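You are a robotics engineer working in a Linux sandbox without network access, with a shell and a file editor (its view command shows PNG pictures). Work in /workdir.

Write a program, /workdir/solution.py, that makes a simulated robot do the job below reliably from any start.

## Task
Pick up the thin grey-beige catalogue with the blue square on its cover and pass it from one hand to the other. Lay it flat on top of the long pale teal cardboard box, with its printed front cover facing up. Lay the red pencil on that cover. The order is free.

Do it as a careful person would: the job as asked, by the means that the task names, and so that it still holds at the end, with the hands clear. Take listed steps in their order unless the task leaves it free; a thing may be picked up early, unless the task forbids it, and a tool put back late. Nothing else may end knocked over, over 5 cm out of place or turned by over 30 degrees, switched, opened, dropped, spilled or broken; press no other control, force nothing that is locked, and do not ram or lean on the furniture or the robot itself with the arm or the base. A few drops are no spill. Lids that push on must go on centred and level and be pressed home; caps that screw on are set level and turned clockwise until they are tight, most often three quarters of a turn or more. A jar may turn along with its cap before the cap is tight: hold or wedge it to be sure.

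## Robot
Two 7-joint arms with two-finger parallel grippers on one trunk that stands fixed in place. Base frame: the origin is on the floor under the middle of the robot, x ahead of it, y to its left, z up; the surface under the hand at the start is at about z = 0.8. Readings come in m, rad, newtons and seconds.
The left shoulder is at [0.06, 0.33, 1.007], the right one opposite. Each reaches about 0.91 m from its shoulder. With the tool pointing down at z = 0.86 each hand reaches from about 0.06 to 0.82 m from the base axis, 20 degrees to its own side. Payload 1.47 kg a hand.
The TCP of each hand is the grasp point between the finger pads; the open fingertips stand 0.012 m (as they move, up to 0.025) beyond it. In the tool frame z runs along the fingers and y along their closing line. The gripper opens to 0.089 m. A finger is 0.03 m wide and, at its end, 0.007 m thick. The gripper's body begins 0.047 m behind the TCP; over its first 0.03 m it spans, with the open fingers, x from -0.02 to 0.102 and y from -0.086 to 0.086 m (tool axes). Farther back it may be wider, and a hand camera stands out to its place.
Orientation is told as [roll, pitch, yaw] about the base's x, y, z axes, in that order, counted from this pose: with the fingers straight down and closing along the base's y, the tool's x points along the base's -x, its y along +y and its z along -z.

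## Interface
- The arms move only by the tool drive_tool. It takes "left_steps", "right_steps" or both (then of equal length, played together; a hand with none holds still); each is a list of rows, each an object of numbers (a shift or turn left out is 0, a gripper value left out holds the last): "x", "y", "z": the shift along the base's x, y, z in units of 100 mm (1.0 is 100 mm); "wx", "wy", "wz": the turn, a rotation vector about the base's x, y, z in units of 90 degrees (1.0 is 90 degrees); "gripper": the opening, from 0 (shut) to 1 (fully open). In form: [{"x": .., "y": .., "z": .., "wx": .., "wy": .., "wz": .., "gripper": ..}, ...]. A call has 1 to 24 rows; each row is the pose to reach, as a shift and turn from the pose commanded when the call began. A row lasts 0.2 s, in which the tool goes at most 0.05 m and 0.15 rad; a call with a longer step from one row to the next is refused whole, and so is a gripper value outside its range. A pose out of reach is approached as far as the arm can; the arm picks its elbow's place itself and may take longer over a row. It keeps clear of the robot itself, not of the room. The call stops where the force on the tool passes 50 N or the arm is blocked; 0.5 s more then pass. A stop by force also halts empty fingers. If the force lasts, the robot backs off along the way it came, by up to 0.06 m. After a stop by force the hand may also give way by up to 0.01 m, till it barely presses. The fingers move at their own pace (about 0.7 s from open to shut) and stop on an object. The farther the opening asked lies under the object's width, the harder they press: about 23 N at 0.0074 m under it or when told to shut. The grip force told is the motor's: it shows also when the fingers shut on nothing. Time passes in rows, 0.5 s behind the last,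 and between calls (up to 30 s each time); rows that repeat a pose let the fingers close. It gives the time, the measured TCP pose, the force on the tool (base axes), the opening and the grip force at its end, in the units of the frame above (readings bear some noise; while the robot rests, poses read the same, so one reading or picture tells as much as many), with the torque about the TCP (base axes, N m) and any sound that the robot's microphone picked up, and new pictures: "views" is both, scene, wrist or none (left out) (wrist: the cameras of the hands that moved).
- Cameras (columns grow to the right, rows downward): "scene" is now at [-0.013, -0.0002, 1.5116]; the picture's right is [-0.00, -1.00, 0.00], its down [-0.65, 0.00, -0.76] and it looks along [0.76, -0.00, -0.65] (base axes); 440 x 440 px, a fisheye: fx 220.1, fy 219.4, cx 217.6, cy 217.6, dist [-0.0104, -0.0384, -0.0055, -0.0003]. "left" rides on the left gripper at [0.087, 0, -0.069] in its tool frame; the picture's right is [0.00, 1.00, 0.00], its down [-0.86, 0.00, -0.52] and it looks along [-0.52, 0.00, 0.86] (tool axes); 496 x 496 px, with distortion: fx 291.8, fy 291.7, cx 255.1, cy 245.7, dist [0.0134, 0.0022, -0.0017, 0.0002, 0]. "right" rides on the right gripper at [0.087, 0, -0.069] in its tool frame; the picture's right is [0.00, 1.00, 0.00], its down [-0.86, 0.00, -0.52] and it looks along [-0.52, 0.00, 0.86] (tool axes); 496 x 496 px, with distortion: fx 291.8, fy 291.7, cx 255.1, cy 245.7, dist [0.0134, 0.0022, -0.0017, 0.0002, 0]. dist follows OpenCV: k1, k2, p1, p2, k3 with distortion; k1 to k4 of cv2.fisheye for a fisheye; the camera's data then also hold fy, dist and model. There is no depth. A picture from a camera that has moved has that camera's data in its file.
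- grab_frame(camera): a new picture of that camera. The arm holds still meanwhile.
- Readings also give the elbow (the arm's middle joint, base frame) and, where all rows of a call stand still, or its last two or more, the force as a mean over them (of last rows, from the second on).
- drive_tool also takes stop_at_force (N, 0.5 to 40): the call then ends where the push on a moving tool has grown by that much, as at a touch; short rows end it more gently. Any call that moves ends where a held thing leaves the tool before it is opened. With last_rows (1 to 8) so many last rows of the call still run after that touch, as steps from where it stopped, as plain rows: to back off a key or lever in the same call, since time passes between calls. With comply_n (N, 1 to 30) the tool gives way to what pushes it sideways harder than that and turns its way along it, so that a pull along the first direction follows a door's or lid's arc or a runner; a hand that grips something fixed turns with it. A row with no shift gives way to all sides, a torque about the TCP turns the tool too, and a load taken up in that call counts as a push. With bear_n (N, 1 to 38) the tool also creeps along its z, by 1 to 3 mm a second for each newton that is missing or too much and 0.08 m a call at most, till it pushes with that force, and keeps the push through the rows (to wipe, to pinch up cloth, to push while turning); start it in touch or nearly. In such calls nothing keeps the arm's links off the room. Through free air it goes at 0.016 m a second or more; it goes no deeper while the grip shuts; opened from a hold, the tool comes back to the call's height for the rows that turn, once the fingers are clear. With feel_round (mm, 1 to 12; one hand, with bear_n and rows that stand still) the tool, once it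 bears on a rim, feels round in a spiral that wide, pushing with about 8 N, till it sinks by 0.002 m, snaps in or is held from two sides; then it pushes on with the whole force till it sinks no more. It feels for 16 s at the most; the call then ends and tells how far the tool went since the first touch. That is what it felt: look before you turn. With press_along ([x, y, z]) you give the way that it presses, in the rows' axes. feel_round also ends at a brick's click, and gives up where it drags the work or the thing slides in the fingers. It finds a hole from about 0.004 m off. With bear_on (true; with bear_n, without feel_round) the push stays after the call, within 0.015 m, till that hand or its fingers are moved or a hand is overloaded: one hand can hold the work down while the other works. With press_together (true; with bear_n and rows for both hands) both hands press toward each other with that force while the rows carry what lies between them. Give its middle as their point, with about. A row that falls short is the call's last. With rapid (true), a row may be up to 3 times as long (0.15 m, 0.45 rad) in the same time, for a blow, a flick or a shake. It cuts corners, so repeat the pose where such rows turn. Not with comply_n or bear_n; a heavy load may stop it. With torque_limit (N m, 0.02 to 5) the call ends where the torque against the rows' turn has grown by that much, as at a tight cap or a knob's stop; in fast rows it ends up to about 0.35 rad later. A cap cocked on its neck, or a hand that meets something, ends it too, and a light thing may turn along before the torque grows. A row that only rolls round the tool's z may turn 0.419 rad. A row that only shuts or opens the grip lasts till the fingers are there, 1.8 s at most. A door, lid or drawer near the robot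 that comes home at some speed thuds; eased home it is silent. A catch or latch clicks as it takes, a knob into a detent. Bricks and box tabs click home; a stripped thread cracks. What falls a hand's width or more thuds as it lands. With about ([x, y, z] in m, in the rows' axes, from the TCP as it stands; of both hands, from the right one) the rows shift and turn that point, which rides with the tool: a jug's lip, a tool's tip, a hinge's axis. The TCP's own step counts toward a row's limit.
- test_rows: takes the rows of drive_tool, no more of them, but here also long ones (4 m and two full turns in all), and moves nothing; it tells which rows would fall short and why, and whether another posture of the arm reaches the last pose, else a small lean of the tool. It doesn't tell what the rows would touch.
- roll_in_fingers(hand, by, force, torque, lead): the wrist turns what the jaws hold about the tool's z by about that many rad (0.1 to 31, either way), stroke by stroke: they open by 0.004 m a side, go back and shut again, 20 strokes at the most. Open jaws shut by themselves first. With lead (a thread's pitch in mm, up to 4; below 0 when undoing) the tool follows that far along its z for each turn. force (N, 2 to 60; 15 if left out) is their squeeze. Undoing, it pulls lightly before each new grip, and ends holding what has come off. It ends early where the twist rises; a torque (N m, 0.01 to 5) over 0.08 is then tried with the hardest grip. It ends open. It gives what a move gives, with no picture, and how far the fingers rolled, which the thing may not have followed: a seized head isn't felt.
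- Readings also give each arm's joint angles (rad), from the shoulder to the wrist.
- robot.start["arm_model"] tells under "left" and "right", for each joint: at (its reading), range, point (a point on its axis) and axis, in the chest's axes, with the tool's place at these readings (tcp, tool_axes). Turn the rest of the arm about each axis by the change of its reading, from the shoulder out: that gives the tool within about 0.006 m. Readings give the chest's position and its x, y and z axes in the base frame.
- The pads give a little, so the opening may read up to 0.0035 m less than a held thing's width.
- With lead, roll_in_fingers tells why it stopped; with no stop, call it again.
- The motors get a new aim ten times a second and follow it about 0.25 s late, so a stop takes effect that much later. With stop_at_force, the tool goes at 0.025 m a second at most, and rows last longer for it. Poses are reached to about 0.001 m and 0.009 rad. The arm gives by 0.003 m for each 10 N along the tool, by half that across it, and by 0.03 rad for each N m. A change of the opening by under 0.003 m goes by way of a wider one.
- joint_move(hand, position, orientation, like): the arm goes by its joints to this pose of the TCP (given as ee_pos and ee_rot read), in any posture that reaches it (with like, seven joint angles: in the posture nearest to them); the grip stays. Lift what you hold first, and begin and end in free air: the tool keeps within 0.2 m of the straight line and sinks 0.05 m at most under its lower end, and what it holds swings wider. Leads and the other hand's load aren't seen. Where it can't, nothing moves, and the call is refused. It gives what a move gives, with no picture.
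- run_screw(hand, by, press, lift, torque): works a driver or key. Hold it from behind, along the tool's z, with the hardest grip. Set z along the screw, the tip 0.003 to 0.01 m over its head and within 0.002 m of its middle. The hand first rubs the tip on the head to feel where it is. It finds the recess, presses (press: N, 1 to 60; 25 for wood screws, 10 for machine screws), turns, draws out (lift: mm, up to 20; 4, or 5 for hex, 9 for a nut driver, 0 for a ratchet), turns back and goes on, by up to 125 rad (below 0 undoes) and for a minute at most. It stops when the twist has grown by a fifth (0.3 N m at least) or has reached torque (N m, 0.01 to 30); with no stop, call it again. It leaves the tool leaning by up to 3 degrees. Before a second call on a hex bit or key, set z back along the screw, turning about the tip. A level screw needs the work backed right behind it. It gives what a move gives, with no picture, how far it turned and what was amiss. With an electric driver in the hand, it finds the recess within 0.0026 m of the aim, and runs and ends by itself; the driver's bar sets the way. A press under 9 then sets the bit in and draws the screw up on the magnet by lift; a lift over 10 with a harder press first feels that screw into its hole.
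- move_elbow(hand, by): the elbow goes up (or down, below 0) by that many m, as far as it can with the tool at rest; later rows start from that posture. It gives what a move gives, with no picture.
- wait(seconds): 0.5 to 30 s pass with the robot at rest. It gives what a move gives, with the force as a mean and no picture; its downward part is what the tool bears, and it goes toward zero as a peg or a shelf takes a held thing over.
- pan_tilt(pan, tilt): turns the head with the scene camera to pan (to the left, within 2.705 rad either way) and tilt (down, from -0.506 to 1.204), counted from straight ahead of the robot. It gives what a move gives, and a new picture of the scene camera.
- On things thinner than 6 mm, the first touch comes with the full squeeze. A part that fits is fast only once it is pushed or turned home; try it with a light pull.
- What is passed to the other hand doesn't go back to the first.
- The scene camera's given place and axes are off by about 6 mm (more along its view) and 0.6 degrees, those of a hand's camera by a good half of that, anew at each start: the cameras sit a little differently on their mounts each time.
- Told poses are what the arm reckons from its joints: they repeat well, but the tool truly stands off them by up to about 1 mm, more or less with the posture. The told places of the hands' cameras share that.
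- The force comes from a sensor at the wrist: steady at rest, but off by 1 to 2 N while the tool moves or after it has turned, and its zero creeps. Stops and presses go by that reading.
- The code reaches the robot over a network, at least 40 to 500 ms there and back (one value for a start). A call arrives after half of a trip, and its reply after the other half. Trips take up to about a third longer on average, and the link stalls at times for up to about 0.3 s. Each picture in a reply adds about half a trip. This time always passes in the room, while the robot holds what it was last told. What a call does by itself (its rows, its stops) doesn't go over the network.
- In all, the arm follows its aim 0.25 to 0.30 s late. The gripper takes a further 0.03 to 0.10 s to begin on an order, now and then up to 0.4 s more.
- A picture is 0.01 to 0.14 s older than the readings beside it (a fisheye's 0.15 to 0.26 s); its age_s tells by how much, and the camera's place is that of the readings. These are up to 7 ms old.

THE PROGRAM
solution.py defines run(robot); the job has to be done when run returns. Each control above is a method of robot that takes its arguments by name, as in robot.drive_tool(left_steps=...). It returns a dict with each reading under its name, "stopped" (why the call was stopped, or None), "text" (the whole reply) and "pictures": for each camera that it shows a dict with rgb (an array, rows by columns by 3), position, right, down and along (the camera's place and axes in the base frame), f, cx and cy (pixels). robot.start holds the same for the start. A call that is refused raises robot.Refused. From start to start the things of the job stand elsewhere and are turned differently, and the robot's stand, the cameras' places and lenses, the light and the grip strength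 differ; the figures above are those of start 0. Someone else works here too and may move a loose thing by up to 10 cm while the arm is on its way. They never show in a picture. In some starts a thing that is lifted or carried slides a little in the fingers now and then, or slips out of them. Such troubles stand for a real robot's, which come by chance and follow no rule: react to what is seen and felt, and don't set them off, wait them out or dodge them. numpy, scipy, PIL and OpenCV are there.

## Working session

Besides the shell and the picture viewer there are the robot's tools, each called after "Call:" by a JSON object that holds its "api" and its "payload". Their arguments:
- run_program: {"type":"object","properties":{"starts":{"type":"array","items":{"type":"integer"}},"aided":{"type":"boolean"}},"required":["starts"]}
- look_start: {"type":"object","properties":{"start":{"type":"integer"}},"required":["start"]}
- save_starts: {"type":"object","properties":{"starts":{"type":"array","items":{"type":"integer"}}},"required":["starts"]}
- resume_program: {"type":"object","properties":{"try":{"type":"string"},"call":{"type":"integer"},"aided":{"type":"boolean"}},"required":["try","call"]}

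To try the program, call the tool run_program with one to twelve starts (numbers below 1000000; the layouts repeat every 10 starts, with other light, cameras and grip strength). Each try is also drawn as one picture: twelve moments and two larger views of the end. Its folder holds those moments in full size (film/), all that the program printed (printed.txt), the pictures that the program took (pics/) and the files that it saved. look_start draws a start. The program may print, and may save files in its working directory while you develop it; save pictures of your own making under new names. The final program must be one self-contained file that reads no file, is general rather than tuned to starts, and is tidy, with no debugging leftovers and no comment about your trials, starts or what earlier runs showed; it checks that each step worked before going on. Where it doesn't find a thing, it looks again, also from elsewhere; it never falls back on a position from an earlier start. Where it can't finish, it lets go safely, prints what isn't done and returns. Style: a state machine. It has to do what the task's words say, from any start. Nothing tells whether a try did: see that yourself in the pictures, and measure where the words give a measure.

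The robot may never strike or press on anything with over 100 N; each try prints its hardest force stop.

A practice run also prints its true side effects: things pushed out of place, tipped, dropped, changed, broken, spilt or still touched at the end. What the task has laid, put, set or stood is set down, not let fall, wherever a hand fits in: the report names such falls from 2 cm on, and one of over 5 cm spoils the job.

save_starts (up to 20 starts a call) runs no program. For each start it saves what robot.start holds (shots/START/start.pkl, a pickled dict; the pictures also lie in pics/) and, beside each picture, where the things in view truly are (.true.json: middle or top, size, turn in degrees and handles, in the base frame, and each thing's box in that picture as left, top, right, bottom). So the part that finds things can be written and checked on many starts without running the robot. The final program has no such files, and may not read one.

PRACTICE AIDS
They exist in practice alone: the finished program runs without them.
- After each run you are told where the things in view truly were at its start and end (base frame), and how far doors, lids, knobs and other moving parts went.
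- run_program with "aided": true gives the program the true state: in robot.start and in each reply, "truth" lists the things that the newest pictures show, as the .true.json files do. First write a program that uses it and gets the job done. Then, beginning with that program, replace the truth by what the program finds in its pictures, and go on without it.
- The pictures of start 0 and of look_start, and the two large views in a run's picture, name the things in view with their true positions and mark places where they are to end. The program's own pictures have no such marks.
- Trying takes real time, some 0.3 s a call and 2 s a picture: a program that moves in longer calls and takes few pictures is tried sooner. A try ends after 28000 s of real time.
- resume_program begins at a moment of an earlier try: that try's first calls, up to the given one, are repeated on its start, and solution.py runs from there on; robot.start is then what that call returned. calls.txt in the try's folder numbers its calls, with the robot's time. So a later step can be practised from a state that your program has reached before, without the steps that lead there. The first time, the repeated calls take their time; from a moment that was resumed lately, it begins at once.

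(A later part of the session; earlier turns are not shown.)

View /workdir/pics/m.png

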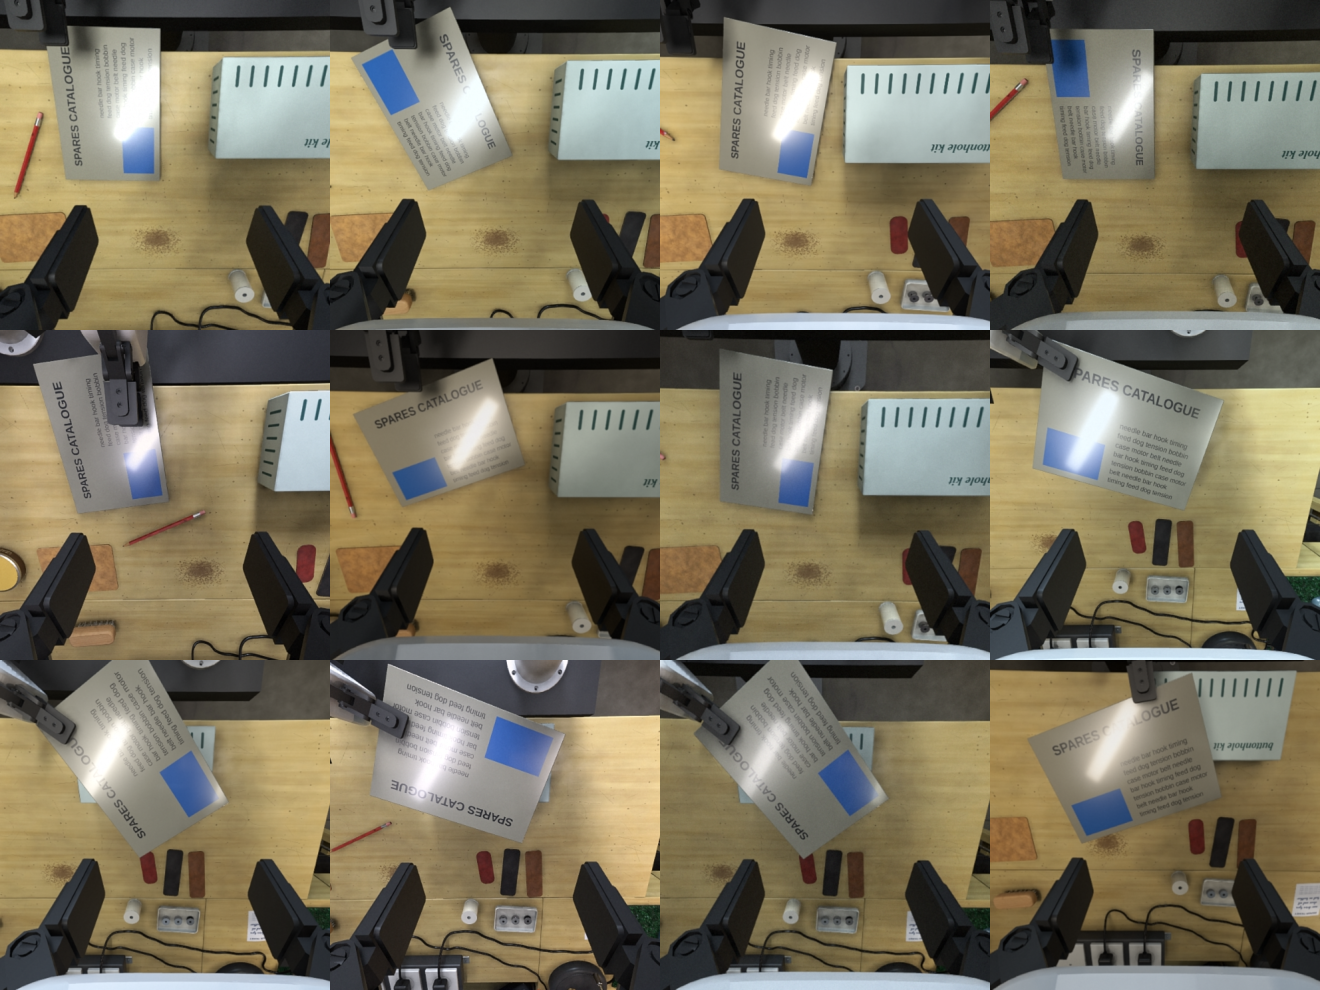

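```bash
cd /workdir; ls; ls dev runs; cat dev/base.py; cat dev/pipe.py
```

```text
dev
pics
runs
shots
solution.py
start0
dev:
base.py
e.py
kin.py
last.sh
lib.py
mont.py
pipe.py
rec.py
t1.py
t2.py

runs:
002_start0
003_start0
004_start0
005_start0
006_start0
007_start0
008_start0
009_start0
010_start0
011_start1
011_start2
011_start3
011_start4
011_start5
011_start6
011_start7
011_start8
011_start9
import numpy as np
from scipy.spatial.transform import Rotation as Rot
np.set_printoptions(precision=3,suppress=True,linewidth=200)
R0=np.diag([-1.,1,-1])
def level(phi,cam,pitch=0):
    z=np.array([np.cos(phi)*np.cos(pitch),np.sin(phi)*np.cos(pitch),-np.sin(pitch)])
    x=cam*np.array([-np.sin(phi),np.cos(phi),0])
    return np.column_stack([x,np.cross(z,x),z])
def down(yaw): return Rot.from_euler('z',yaw).as_matrix()@R0
def rpy(R): return [float(v) for v in Rot.from_matrix(R@R0).as_euler('xyz')]
class B:
    def __init__(s,robot):
        s.r=robot; s.last=robot.start; s.cmd={h:s.pose(h) for h in('left','right')}
    def pose(s,h): return np.array(s.last[h+'_ee_pos']),Rot.from_euler('xyz',s.last[h+'_ee_rot']).as_matrix()@R0
    def show(s,h,tag=''):
        return
        d=s.last
        print(tag,h,'t',d['clock'],'p',d[h+'_ee_pos'],d[h+'_ee_rot'],'q',d[h+'_joint angles'],'el',d[h+'_elbow'],'F',d[h+'_contact_force'],'T',d[h+'_ft_torque'],'w',d[h+'_gripper_width'],d[h+'_grasp_force'],'STOP:%s'%d['stopped'] if d['stopped'] else '')
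    def row(s,dp,rv,g=None):
        r=dict(zip(['x','y','z','wx','wy','wz'],[float(v) for v in np.r_[dp*10,rv/(np.pi/2)]]))
        if g is not None: r['gripper']=float(g)
        return r
    def move(s,h,p,R=None,g=None,step=0.04,turn=0.12,tag='',**kw):
        p0,Ra=s.cmd[h]; R=Ra if R is None else R; p=np.array(p,float)
        rv=Rot.from_matrix(R@Ra.T).as_rotvec(); n=max(1,int(np.ceil(max(np.linalg.norm(p-p0)/step,np.linalg.norm(rv)/turn))))
        dp=(p-p0)/n; rv=rv/n
        while n:
            k=min(n,24); n-=k
            s.last=s.r.drive_tool(**{h+'_steps':[s.row(dp*(i+1),rv*(i+1),g) for i in range(k)]},**kw)
            s.show(h,tag)
            if s.last['stopped']: s.cmd[h]=s.pose(h); return False
            if 'out of reach' in s.last['text']:
                print('SHORT',[l for l in s.last['text'].split('\n') if 'reach' in l]); s.cmd[h]=s.pose(h); raise SystemExit
        s.cmd[h]=(p,R); return True
    def grip(s,h,g,**kw):
        s.last=s.r.drive_tool(**{h+'_steps':[{'gripper':float(g)}]},**kw); s.show(h,'grip')
    def test(s,h,poses,g=None):
        p0,Ra=s.cmd[h]
        r=s.r.test_rows(**{h+'_steps':[s.row(np.array(p)-p0,Rot.from_matrix(R@Ra.T).as_rotvec(),g) for p,R in poses]})
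        return r
    def jm(s,h,p,R,like=None):
        kw={} if like is None else {'like':[float(v) for v in like]}
        s.last=s.r.joint_move(hand=h,position=[float(v) for v in p],orientation=rpy(R),**kw); s.cmd[h]=(np.array(p,float),R); s.show(h,'jm')
import re
D=np.radians
def unit(a): return np.array([np.cos(a),np.sin(a)])
def wrap(a,p=2*np.pi): return (a+p/2)%p-p/2
def tr(b,key):
    for t in b.last['truth']:
        if t['name'].endswith(key): return np.array(t['centre']),D(t['yaw']),t['tilt']
PREV={}
def log(b,tag):
    s=''
    for k in ('catalogue','lid','pencil'):
        t=tr(b,k)
        if t is None: s+=' %s -'%k; continue
        s+=' %s %s %.0f t%d'%(k,t[0],np.degrees(t[1]),t[2]); PREV[k]=t
    print('   # --',tag); b.r.recs[-1]['tag']=tag
def inside(P,c,yaw,m=0):
    d=P-c; return (abs(d@unit(yaw))<0.12+m)&(abs(d@unit(yaw+np.pi/2))<0.085+m)
def grasps(c,yaw,edge):
    out=[]
    body=np.array([(x,z) for x in np.linspace(-0.04,0.102,12) for z in (-0.047,-0.07)])
    for phi in D(np.arange(-50,61,5)):
        u=unit(phi); v=-unit(phi+np.pi/2)
        for o in np.arange(-0.04,0.041,0.01):
            ts=np.arange(-0.2,0,0.001); L=c+o*v+ts[:,None]*u; ins=inside(L,c,yaw)
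            if not ins.any(): continue
            e=L[ins.argmax()]
            for bite in np.arange(0.04,0.012,-0.002):
                p=e+(bite-0.0245)*u; Bp=p+body[:,:1]*v+body[:,1:]*u
                if (p+0.0245*u)[0]+0.015*abs(v[0])<edge-0.005 and Bp[:,0].max()<edge-0.012 and not inside(Bp,c,yaw,0.01).any():
                    lever=np.linalg.norm(e+bite/2*u-c)
                    w=p-0.247*u
                    if np.linalg.norm(w-SR)>0.2 and np.linalg.norm(w-[-0.1,0])>0.115 and np.linalg.norm(w-0.055*u-[-0.1,0])>0.115:
                        out.append((min(bite/lever,0.36)-0.5*abs(o)-0.03*abs(phi)-0.05*abs(wrap(phi-yaw,np.pi/2)),phi,p,bite,o))
                    break
    return sorted(out,key=lambda t:-t[0])
SR=np.array([0.06,-0.33]); SL=np.array([0.06,0.33])
def rot(a): return np.array([[np.cos(a),-np.sin(a)],[np.sin(a),np.cos(a)]])
def handover(rel,beta,box):
    best=None
    for dx in np.arange(-0.06,0.121,0.02):
      for dy in np.arange(-0.2,0.081,0.02):
        H=box+[dx,dy]
        for phr in D(np.arange(0,76,3)):
            p=H-rot(phr)@rel; w=p-0.247*unit(phr); d=w-SR
            if not(np.linalg.norm(d)>0.21 and np.arctan2(d[1],d[0])-phr>D(16) and np.linalg.norm(w-[-0.1,0])>0.15 and np.linalg.norm(w-SL)>0.26 and np.linalg.norm(H-SL)>0.24): continue
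            for gam in D(np.array([0,10,20,30])):
                psi=phr+beta; pl=H+0.104*unit(psi); ok=True
                for k in (0.247,0.31):
                    d=pl+k*unit(psi+gam)-SL
                    ok&=0.24<np.linalg.norm(d)<0.61
                if not ok or psi+gam>D(122): continue
                cost=np.hypot(1.5*dx,dy)+0.1*gam+0.04*abs(psi-np.pi/2)
                if best is None or cost<best[0]: best=(cost,H,phr,gam)
    return best
def eye(c,yaw,h=0.34,tilt=D(15)):
    R=Rot.from_euler('z',yaw).as_matrix()@Rot.from_euler('y',tilt).as_matrix()@R0
    cam=np.r_[c[:2]-h*np.tan(D(21)-tilt)*unit(yaw),c[2]+h]
    return cam-R@np.array([0.087,0,-0.069]),R
def run(robot):
    b=B(robot); log(b,'start')
    c,yaw,_=PREV['catalogue']; box=PREV['lid'][0]; edge=box[0]-0.09
    b.move('right',[0.33,-0.42,1.08]); b.move('left',[0.33,0.42,1.08])
    b.last=robot.pan_tilt(pan=0,tilt=1.1); log(b,'head')
    b.move('left',*eye(box,0),views='both'); log(b,'box')
    b.move('right',[0.40,-0.15,1.05])
    b.move('right',[0.22,-0.11,0.9],level(0,-1),g=0.4)
    b.move('left',*eye(c+[0.03,0.1,0],0),views='both'); log(b,'eye')
    for attempt in range(3):
        b.last=robot.drive_tool(left_steps=[{}],views='both'); log(b,'eye2')
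        c,yaw,_=PREV['catalogue']
        for g in grasps(c[:2],yaw,edge)[:30]:
            _,phi,p,bite,o=g; R=level(phi,-1,D(4)); pre=p-(bite+0.015)*unit(phi)
            t=b.test('right',[(np.r_[pre,0.87],R),(np.r_[pre,0.809],R),(np.r_[p,0.809],R),(np.r_[p,0.87],R)])['text']
            if 'every' in t: break
        else: print('NO GRASP',t); return
        print('grasp',g,np.degrees(phi))
        b.move('right',np.r_[pre,0.87],R); b.move('right',np.r_[pre,0.809],R,step=0.02)
        b.last=robot.drive_tool(left_steps=[{}],right_steps=[{}],views='both'); log(b,'pre')
        if np.linalg.norm(PREV['catalogue'][0]-c)<0.005: break
        b.move('right',np.r_[pre,0.87],R)
    b.move('right',np.r_[p,0.809],R,step=0.01,stop_at_force=4)
    b.last=robot.drive_tool(left_steps=[{}],right_steps=[{'gripper':0}],views='both'); b.show('right'); log(b,'closed')
    b.move('left',[0.42,0.36,1.12],down(0))
    b.move('right',np.r_[p,0.85],level(phi,-1),step=0.012,views='scene'); log(b,'lift')
    if b.last['right_gripper_width']<0.006: return
    c,yaw,_=PREV['catalogue']
    beta=wrap(yaw-phi-D(45),np.pi)+D(45); rel=rot(-phi)@(c[:2]-p)
    _,H,phr,gam=handover(rel,beta,PREV['lid'][0][:2]); psi=phr+beta; print('H',H,'beta psi phr gam',np.degrees([beta,psi,phr,gam]))
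    b.move('right',np.r_[p,0.895],level(phi,-1),step=0.025,views='scene'); log(b,'up')
    b.move('right',np.r_[H-rot(phr)@rel,0.935],level(phr,-1),step=0.025,turn=0.08,views='scene'); log(b,'H')
    if b.last['right_gripper_width']<0.006: return
    b.move('left',*eye(np.r_[H+[0.03,0.05],0.94],0,0.29),views='both'); log(b,'eyeH')
    c,yaw,_=PREV['catalogue']; psi=psi+wrap(yaw-psi,np.pi); RL=level(psi+gam-np.pi,1)
    n=np.r_[unit(psi+gam),0]; pl=np.r_[c[:2]+0.12*unit(psi),c[2]]-0.014*n
    b.move('left',[0.42,0.38,1.1],down(D(70)))
    b.move('left',pl+0.08*n+[0,0,0.05],RL)
    b.move('left',pl+0.06*n,g=0.55,views='both'); log(b,'preL')
    b.move('left',pl,step=0.01,stop_at_force=4,views='both'); log(b,'inL')
    b.grip('left',0,views='both'); b.show('right'); log(b,'both')
    if b.last['left_gripper_width']<0.006: return
    b.grip('right',0.5,views='scene'); b.show('left'); log(b,'Ropen')
    b.move('right',b.cmd['right'][0]-0.07*b.cmd['right'][1][:,2],step=0.02,views='scene'); log(b,'Rback')
    b.move('right',[0.3,-0.02,0.98],level(D(15),-1))
    b.move('right',[0.42,-0.15,1.12],down(0))
    b.move('right',*eye(PREV['lid'][0]+[0,0,0.035],D(45),0.29,D(-12)),g=1,views='both'); log(b,'eyeR')
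    if b.last['left_gripper_width']<0.006: return
    c,yaw,_=PREV['catalogue']; box,byaw,_=PREV['lid']; psi=psi+wrap(yaw-psi,np.pi); ax=np.pi/2+wrap(byaw-np.pi/2,np.pi)
    Q=Rot.from_euler('z',ax-psi).as_matrix(); n=np.r_[unit(ax),0]
    pp=box+0.055*n+Q@(b.cmd['left'][0]-c); pp[2]=0.94; RL=Q@RL
    pp[2]=0.92; b.move('left',pp,RL,step=0.025,turn=0.08,views='scene'); log(b,'over')
    pp[2]=0.885; b.move('left',pp,step=0.02); b.last=robot.drive_tool(right_steps=[{}],views='both'); log(b,'low')
    if b.last['left_gripper_width']<0.006: return
    pp[2]=0.86; b.move('left',pp,step=0.002,stop_at_force=2,views='both'); log(b,'touch')
    p=b.cmd['left'][0]
    b.grip('left',0.25,views='both'); log(b,'rel')
    b.move('left',p-0.06*RL[:,2],step=0.015); b.last=robot.drive_tool(left_steps=[{'gripper':0}],right_steps=[{}],views='both'); log(b,'back')
    c=PREV['catalogue'][0]
    q=np.r_[(box+(0.12+0.025)*n)[:2],0.875]
    b.move('left',q+0.075*n,level(ax-np.pi,1,D(5))); b.move('left',q,step=0.006,stop_at_force=12,views='both'); log(b,'pushed')
    b.move('left',q+0.06*n,views='both'); b.last=robot.drive_tool(right_steps=[{}],views='both'); log(b,'pushed')
    b.move('left',q+0.1*n+[0,0,0.12])
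    pc,pyaw,_=PREV['pencil']
    b.move('right',*eye(pc,0,0.28),views='both'); log(b,'eyeP')
    for k in range(3):
        pc,pyaw,_=PREV['pencil']; gy=wrap(pyaw-D(-40),np.pi)+D(-40)
        b.move('right',np.r_[pc[:2],0.9],down(gy),g=0.45,views='both'); log(b,'overP')
        if np.linalg.norm(PREV['pencil'][0]-pc)<0.005: break
    b.move('right',np.r_[pc[:2],0.84]); b.move('right',np.r_[pc[:2],0.826],step=0.004,stop_at_force=4)
    b.grip('right',0,views='both'); log(b,'gripP')
    b.move('right',np.r_[pc[:2],0.94],views='both'); log(b,'liftP')
    c=PREV['catalogue'][0]
    b.move('right',np.r_[c[:2],0.94],down(ax-np.pi),views='both'); log(b,'carP')
    b.move('right',np.r_[c[:2],0.91]); b.move('right',np.r_[c[:2],0.89],step=0.002,stop_at_force=1.5)
    b.grip('right',0.3,views='both'); log(b,'relP')
    b.move('right',np.r_[c[:2],0.98]); b.move('right',*eye(PREV['lid'][0]+[0,0,0.035],D(45),0.29,D(-12)),g=1,views='both'); log(b,'end')
```

```bash
cd /workdir; cat dev/lib.py; cat dev/rec.py; cat dev/kin.py; cat dev/mont.py; cat dev/last.sh
```

```text
import numpy as np, cv2, pickle, json
def project(p, P):
    P=np.asarray(P,float); d=P-np.asarray(p['position'])
    x=d@np.asarray(p['right']); y=d@np.asarray(p['down']); z=d@np.asarray(p['along'])
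    k=p['dist']
    if p['model']=='fisheye':
        r=np.hypot(x,y)+1e-12; t=np.arctan2(r,z); t2=t*t
        td=t*(1+t2*(k[0]+t2*(k[1]+t2*(k[2]+t2*k[3]))))
        u,v=x/r*td,y/r*td; ok=t<1.3
    else:
        ok=z>0.01; z=np.maximum(z,0.01); a,b=x/z,y/z; r2=a*a+b*b; ok&=r2<2.5
        g=1+r2*(k[0]+r2*(k[1]+r2*k[4]))
        u=a*g+2*k[2]*a*b+k[3]*(r2+2*a*a); v=b*g+k[2]*(r2+2*b*b)+2*k[3]*a*b
    U=np.stack([u*p['f']+p['cx'],v*p['fy']+p['cy']],-1)
    U[~ok]=-1e4
    return U
def top(p,z,xr=(-0.2,0.7),yr=(-0.7,0.6),res=0.0015,grid=True):
    xs=np.arange(xr[1],xr[0],-res); ys=np.arange(yr[1],yr[0],-res)
    X,Y=np.meshgrid(xs,ys,indexing='ij')
    U=project(p,np.stack([X,Y,np.full_like(X,z)],-1)).astype(np.float32)
    im=cv2.remap(np.ascontiguousarray(p['rgb']),U[...,0],U[...,1],cv2.INTER_CUBIC)
    if grid:
        for x in np.arange(np.ceil(xr[0]*10)/10,xr[1],0.1):
            r=int(round((xr[1]-x)/res)); im[r:r+1,::3]=(0,255,0); cv2.putText(im,'%.1f'%x,(0,r),0,0.4,(255,255,0))
        for y in np.arange(np.ceil(yr[0]*10)/10,yr[1],0.1):
            c=int(round((yr[1]-y)/res)); im[::3,c:c+1]=(0,255,0); cv2.putText(im,'%.1f'%y,(c,12),0,0.4,(255,255,0))
    return im
def load(s): return pickle.load(open(f'/workdir/shots/{s}/start.pkl','rb'))
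def truth(s):
    T={}
    for c in ['scene','left','right']:
        for t in json.load(open(f'/workdir/shots/{s}/pics/000_{c}.true.json'))['things']: T[t['name']]=t
    return T
def loadpic(path):
    p=json.load(open(path.replace('.png','.json'))); p['rgb']=cv2.imread(path)[...,::-1].copy()
    for k in ['position','right','down','along','dist']: p[k]=np.array(p[k])
    return p
def save(n,im): cv2.imwrite('/workdir/pics/'+n,np.ascontiguousarray(im[...,::-1]))


# ---- practice-only recorder ----
import sys as _sys, pickle as _pickle, json as _json, traceback as _tb, builtins as _bi, time as _time
_inner_run = run
class _Rec:
    def __init__(s, robot):
        s.r = robot; s.start = robot.start; s.Refused = robot.Refused; s.recs = []; s.prev = {}; s.n = 0; s.events = []
        s.note('start', {}, robot.start)
    def note(s, name, kw, r):
        if name == 'test_rows': return
        T = {}
        for t in r.get('truth') or []:
            for k in ('catalogue', 'box lid', 'pencil'):
                if t['name'].endswith(k): T[k] = t
        line = ''
        for k, t in T.items():
            v = (tuple(t['centre']), t['yaw'], t['tilt'])
            if s.prev.get(k) != v: line += ' %s %s %.0f t%d' % (k, t['centre'], t['yaw'], t['tilt'])
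            s.prev[k] = v
        if 'clock' in r:
            for h in ('left', 'right'):
                if h + '_steps' in kw or kw.get('hand') == h:
                    print('   #%d t%.0f %s p%s r%s q%s F%s T%s w%.4f %s' % (s.n, r['clock'], h[0].upper(), r[h + '_ee_pos'], [round(v, 2) for v in r[h + '_ee_rot']], [round(v, 2) for v in r[h + '_joint angles']], r[h + '_contact_force'], r[h + '_ft_torque'], r[h + '_gripper_width'], 'STOP ' + r['stopped'][:110] if r['stopped'] else ''))
            for l in r['text'].split('\n'):
                if not l.startswith(('left_', 'right_', 'clock', 'chest', 'head', 'left joints', 'right joints', 'stopped')): print('   #%d TEXT %s' % (s.n, l[:200]))
        if line: print('   #%d TRUE%s' % (s.n, line))
        s.recs.append({'n': s.n, 'name': name, 'truth': T, 'pictures': {c: {k: v for k, v in p.items() if k != 'rgb'} for c, p in (r.get('pictures') or {}).items()},
                       'read': {k: v for k, v in r.items() if k not in ('pictures', 'truth', 'text', 'arm_model')}, 'tag': ''})
    def __getattr__(s, name):
        f = getattr(s.r, name)
        def g(**kw):
            s.n += 1; r = f(**kw); s.note(name, kw, r); return r
        return g
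def run(robot):
    out = _sys.stdout; f = open('log.txt', 'w'); _sys.stdout = f; rec = _Rec(robot); t0 = _time.process_time()
    try: _inner_run(rec)
    except BaseException: _tb.print_exc(file=f)
    _sys.stdout = out; f.close()
    _pickle.dump(rec.recs, open('recs.pkl', 'wb'))
    L = [l.rstrip() for l in open('log.txt') if not l.startswith(('   #', ' left', ' right', 'grip', '  TRUE'))]
    print('\n'.join(L[-3:])[-300:], 'cpu %.0f' % (_time.process_time() - t0))
import numpy as np
from scipy.spatial.transform import Rotation as Rot
def rodr(a,t):
    K=np.array([[0,-a[2],a[1]],[a[2],0,-a[0]],[-a[1],a[0],0]]); return np.eye(3)+np.sin(t)*K+(1-np.cos(t))*K@K
class Arm:
    def __init__(s,start,hand):
        m=start['arm_model'][hand]; c=np.array(start['chest position'])
        s.at=np.array(m['at']); s.rng=np.array(m['range']); s.pt=np.array(m['point'])+c
        s.ax=np.array(m['axis']); s.ax/=np.linalg.norm(s.ax,axis=1)[:,None]
        s.tcp=np.array(m['tcp'])+c; s.R=Rot.from_matrix(np.array(m['tool_axes']).T).as_matrix(); s.hand=hand
    def fk(s,q):
        R=np.eye(3);t=np.zeros(3);P=[];A=[]
        for i in range(7):
            P.append(R@s.pt[i]+t);A.append(R@s.ax[i])
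            r=rodr(s.ax[i],q[i]-s.at[i]); t=t+R@(s.pt[i]-r@s.pt[i]); R=R@r
        return R@s.tcp+t,R@s.R,np.array(P),np.array(A)
    def ik(s,p,R,q,it=60):
        q=np.array(q,float)
        for _ in range(it):
            x,r,P,A=s.fk(q)
            e=np.r_[p-x,0.3*Rot.from_matrix(R@r.T).as_rotvec()]
            if np.linalg.norm(e)<1e-4: return q
            J=np.vstack([np.cross(A,x-P).T,0.3*A.T])
            d=J.T@np.linalg.solve(J@J.T+1e-4*np.eye(6),e)
            d*=min(1,0.4/np.abs(d).max())
            q=np.clip(q+d,s.rng[:,0]+0.03,s.rng[:,1]-0.03)
        return None
def level(phi,cam,pitch=0):
    z=np.array([np.cos(phi)*np.cos(pitch),np.sin(phi)*np.cos(pitch),-np.sin(pitch)])
    x=cam*np.array([-np.sin(phi),np.cos(phi),0])
    return np.column_stack([x,np.cross(z,x),z])
def segd(a,b,c,d):
    t=np.linspace(0,1,12)[:,None]; U=a+t*(b-a); v=d-c
    k=np.clip((U-c)@v/(v@v+1e-12),0,1)[:,None]
    return np.linalg.norm(U-c-k*v,axis=1).min()
def clear(arm,q,edge):
    x,R,P,A=arm.fk(q)
    fl=P[6]; back=fl-0.097*R[:,2]
    f0=P[4]+A[4]*0.34*np.sign(A[4]@(P[3]-P[4]))
    caps={'up':(P[1],P[3],0.065),'fore':(f0,P[4],0.05),'wr':(P[4],back,0.045),'hand':(back,x-0.06*R[:,2],0.045),'cam':(x+0.087*R[:,0]-0.069*R[:,2],fl,0.02)}
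    sg=1 if arm.hand=='left' else -1
    obs={'pole':(np.array([-0.1,0,0.74]),np.array([-0.1,0,1.5]),0.035),'own':(np.array([0.06,0.33*sg,0.74]),np.array([0.06,0.33*sg,1.0]),0.065),'oth':(np.array([0.06,-0.33*sg,0.74]),np.array([0.06,-0.33*sg,1.0]),0.07)}
    out=[]
    for n,(a,b,r) in caps.items():
        for m,(c,d,r2) in obs.items():
            if n=='up' and m=='own': continue
            out.append((segd(a,b,c,d)-r-r2,n+'-'+m))
        if n not in('hand','cam'):
            out.append((min(a[2],b[2])-r-0.80,n+'-z'))
    return min(out)
import sys,cv2,numpy as np
# mont.py run cols size name name ...
import glob
run=glob.glob('/workdir/runs/%s*'%sys.argv[1])[0]; cols=int(sys.argv[2]); sz=int(sys.argv[3])
ims=[]
for n in sys.argv[4:]:
    for f in sorted(glob.glob(f'{run}/pics/{n}.png') or glob.glob(f'{run}/{n}.png')):
        im=cv2.resize(cv2.imread(f),(sz,sz),interpolation=cv2.INTER_CUBIC); cv2.putText(im,f.split('/')[-1][:-4],(3,15),0,0.5,(0,255,255)); ims.append(im)
while len(ims)%cols: ims.append(0*ims[0])
cv2.imwrite('/workdir/pics/m.png',np.vstack([np.hstack(ims[i:i+cols]) for i in range(0,len(ims),cols)]))
cat $(ls -d /workdir/runs/* | tail -${1:-1} | head -1)/printed.txt | grep -v '^left_\|^right_\|^clock\|^chest\|^head' | sed 's/ T \[[^]]*\]//; s/ lid \[0.[0-9]* *0.[0-9]* *0.834\] -90 t0/ lid ok/; s/, / /g; s/  */ /g' | cut -c1-230
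```

View /workdir/start0/pics/000_scene.png

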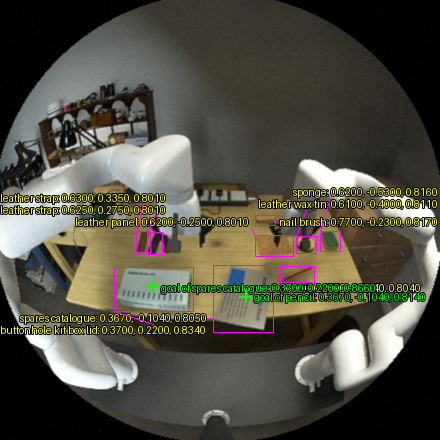

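```bash
cd /workdir; cat runs/010_start0/log.txt | cut -c1-220 | head -150; ls runs/010_start0 runs/010_start0/pics | head -100
```

```text
runs/010_start0:
calls.txt
film
film.png
pics
printed.txt
solution.py

runs/010_start0/pics:
000_left.json
000_left.png
000_right.json
000_right.png
000_scene.json
000_scene.png
003_scene.json
003_scene.png
004_left.json
004_left.png
004_scene.json
004_scene.png
008_left.json
008_left.png
008_scene.json
008_scene.png
009_left.json
009_left.png
009_scene.json
009_scene.png
013_left.json
013_left.png
013_right.json
013_right.png
013_scene.json
013_scene.png
015_left.json
015_left.png
015_right.json
015_right.png
015_scene.json
015_scene.png
017_scene.json
017_scene.png
018_scene.json
018_scene.png
019_scene.json
019_scene.png
020_left.json
020_left.png
020_scene.json
020_scene.png
024_left.json
024_left.png
024_scene.json
024_scene.png
025_left.json
025_left.png
025_scene.json
025_scene.png
026_left.json
026_left.png
026_scene.json
026_scene.png
027_scene.json
027_scene.png
028_scene.json
028_scene.png
032_right.json
032_right.png
032_scene.json
032_scene.png
033_scene.json
033_scene.png
035_right.json
035_right.png
035_scene.json
035_scene.png
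036_left.json
036_left.png
036_scene.json
036_scene.png
037_left.json
037_left.png
037_scene.json
037_scene.png
039_left.json
039_left.png
039_right.json
039_right.png
039_scene.json
039_scene.png
041_left.json
041_left.png
041_scene.json
041_scene.png
042_left.json
042_left.png
042_scene.json
042_scene.png
043_right.jsoncat: runs/010_start0/log.txt: No such file or directory
```

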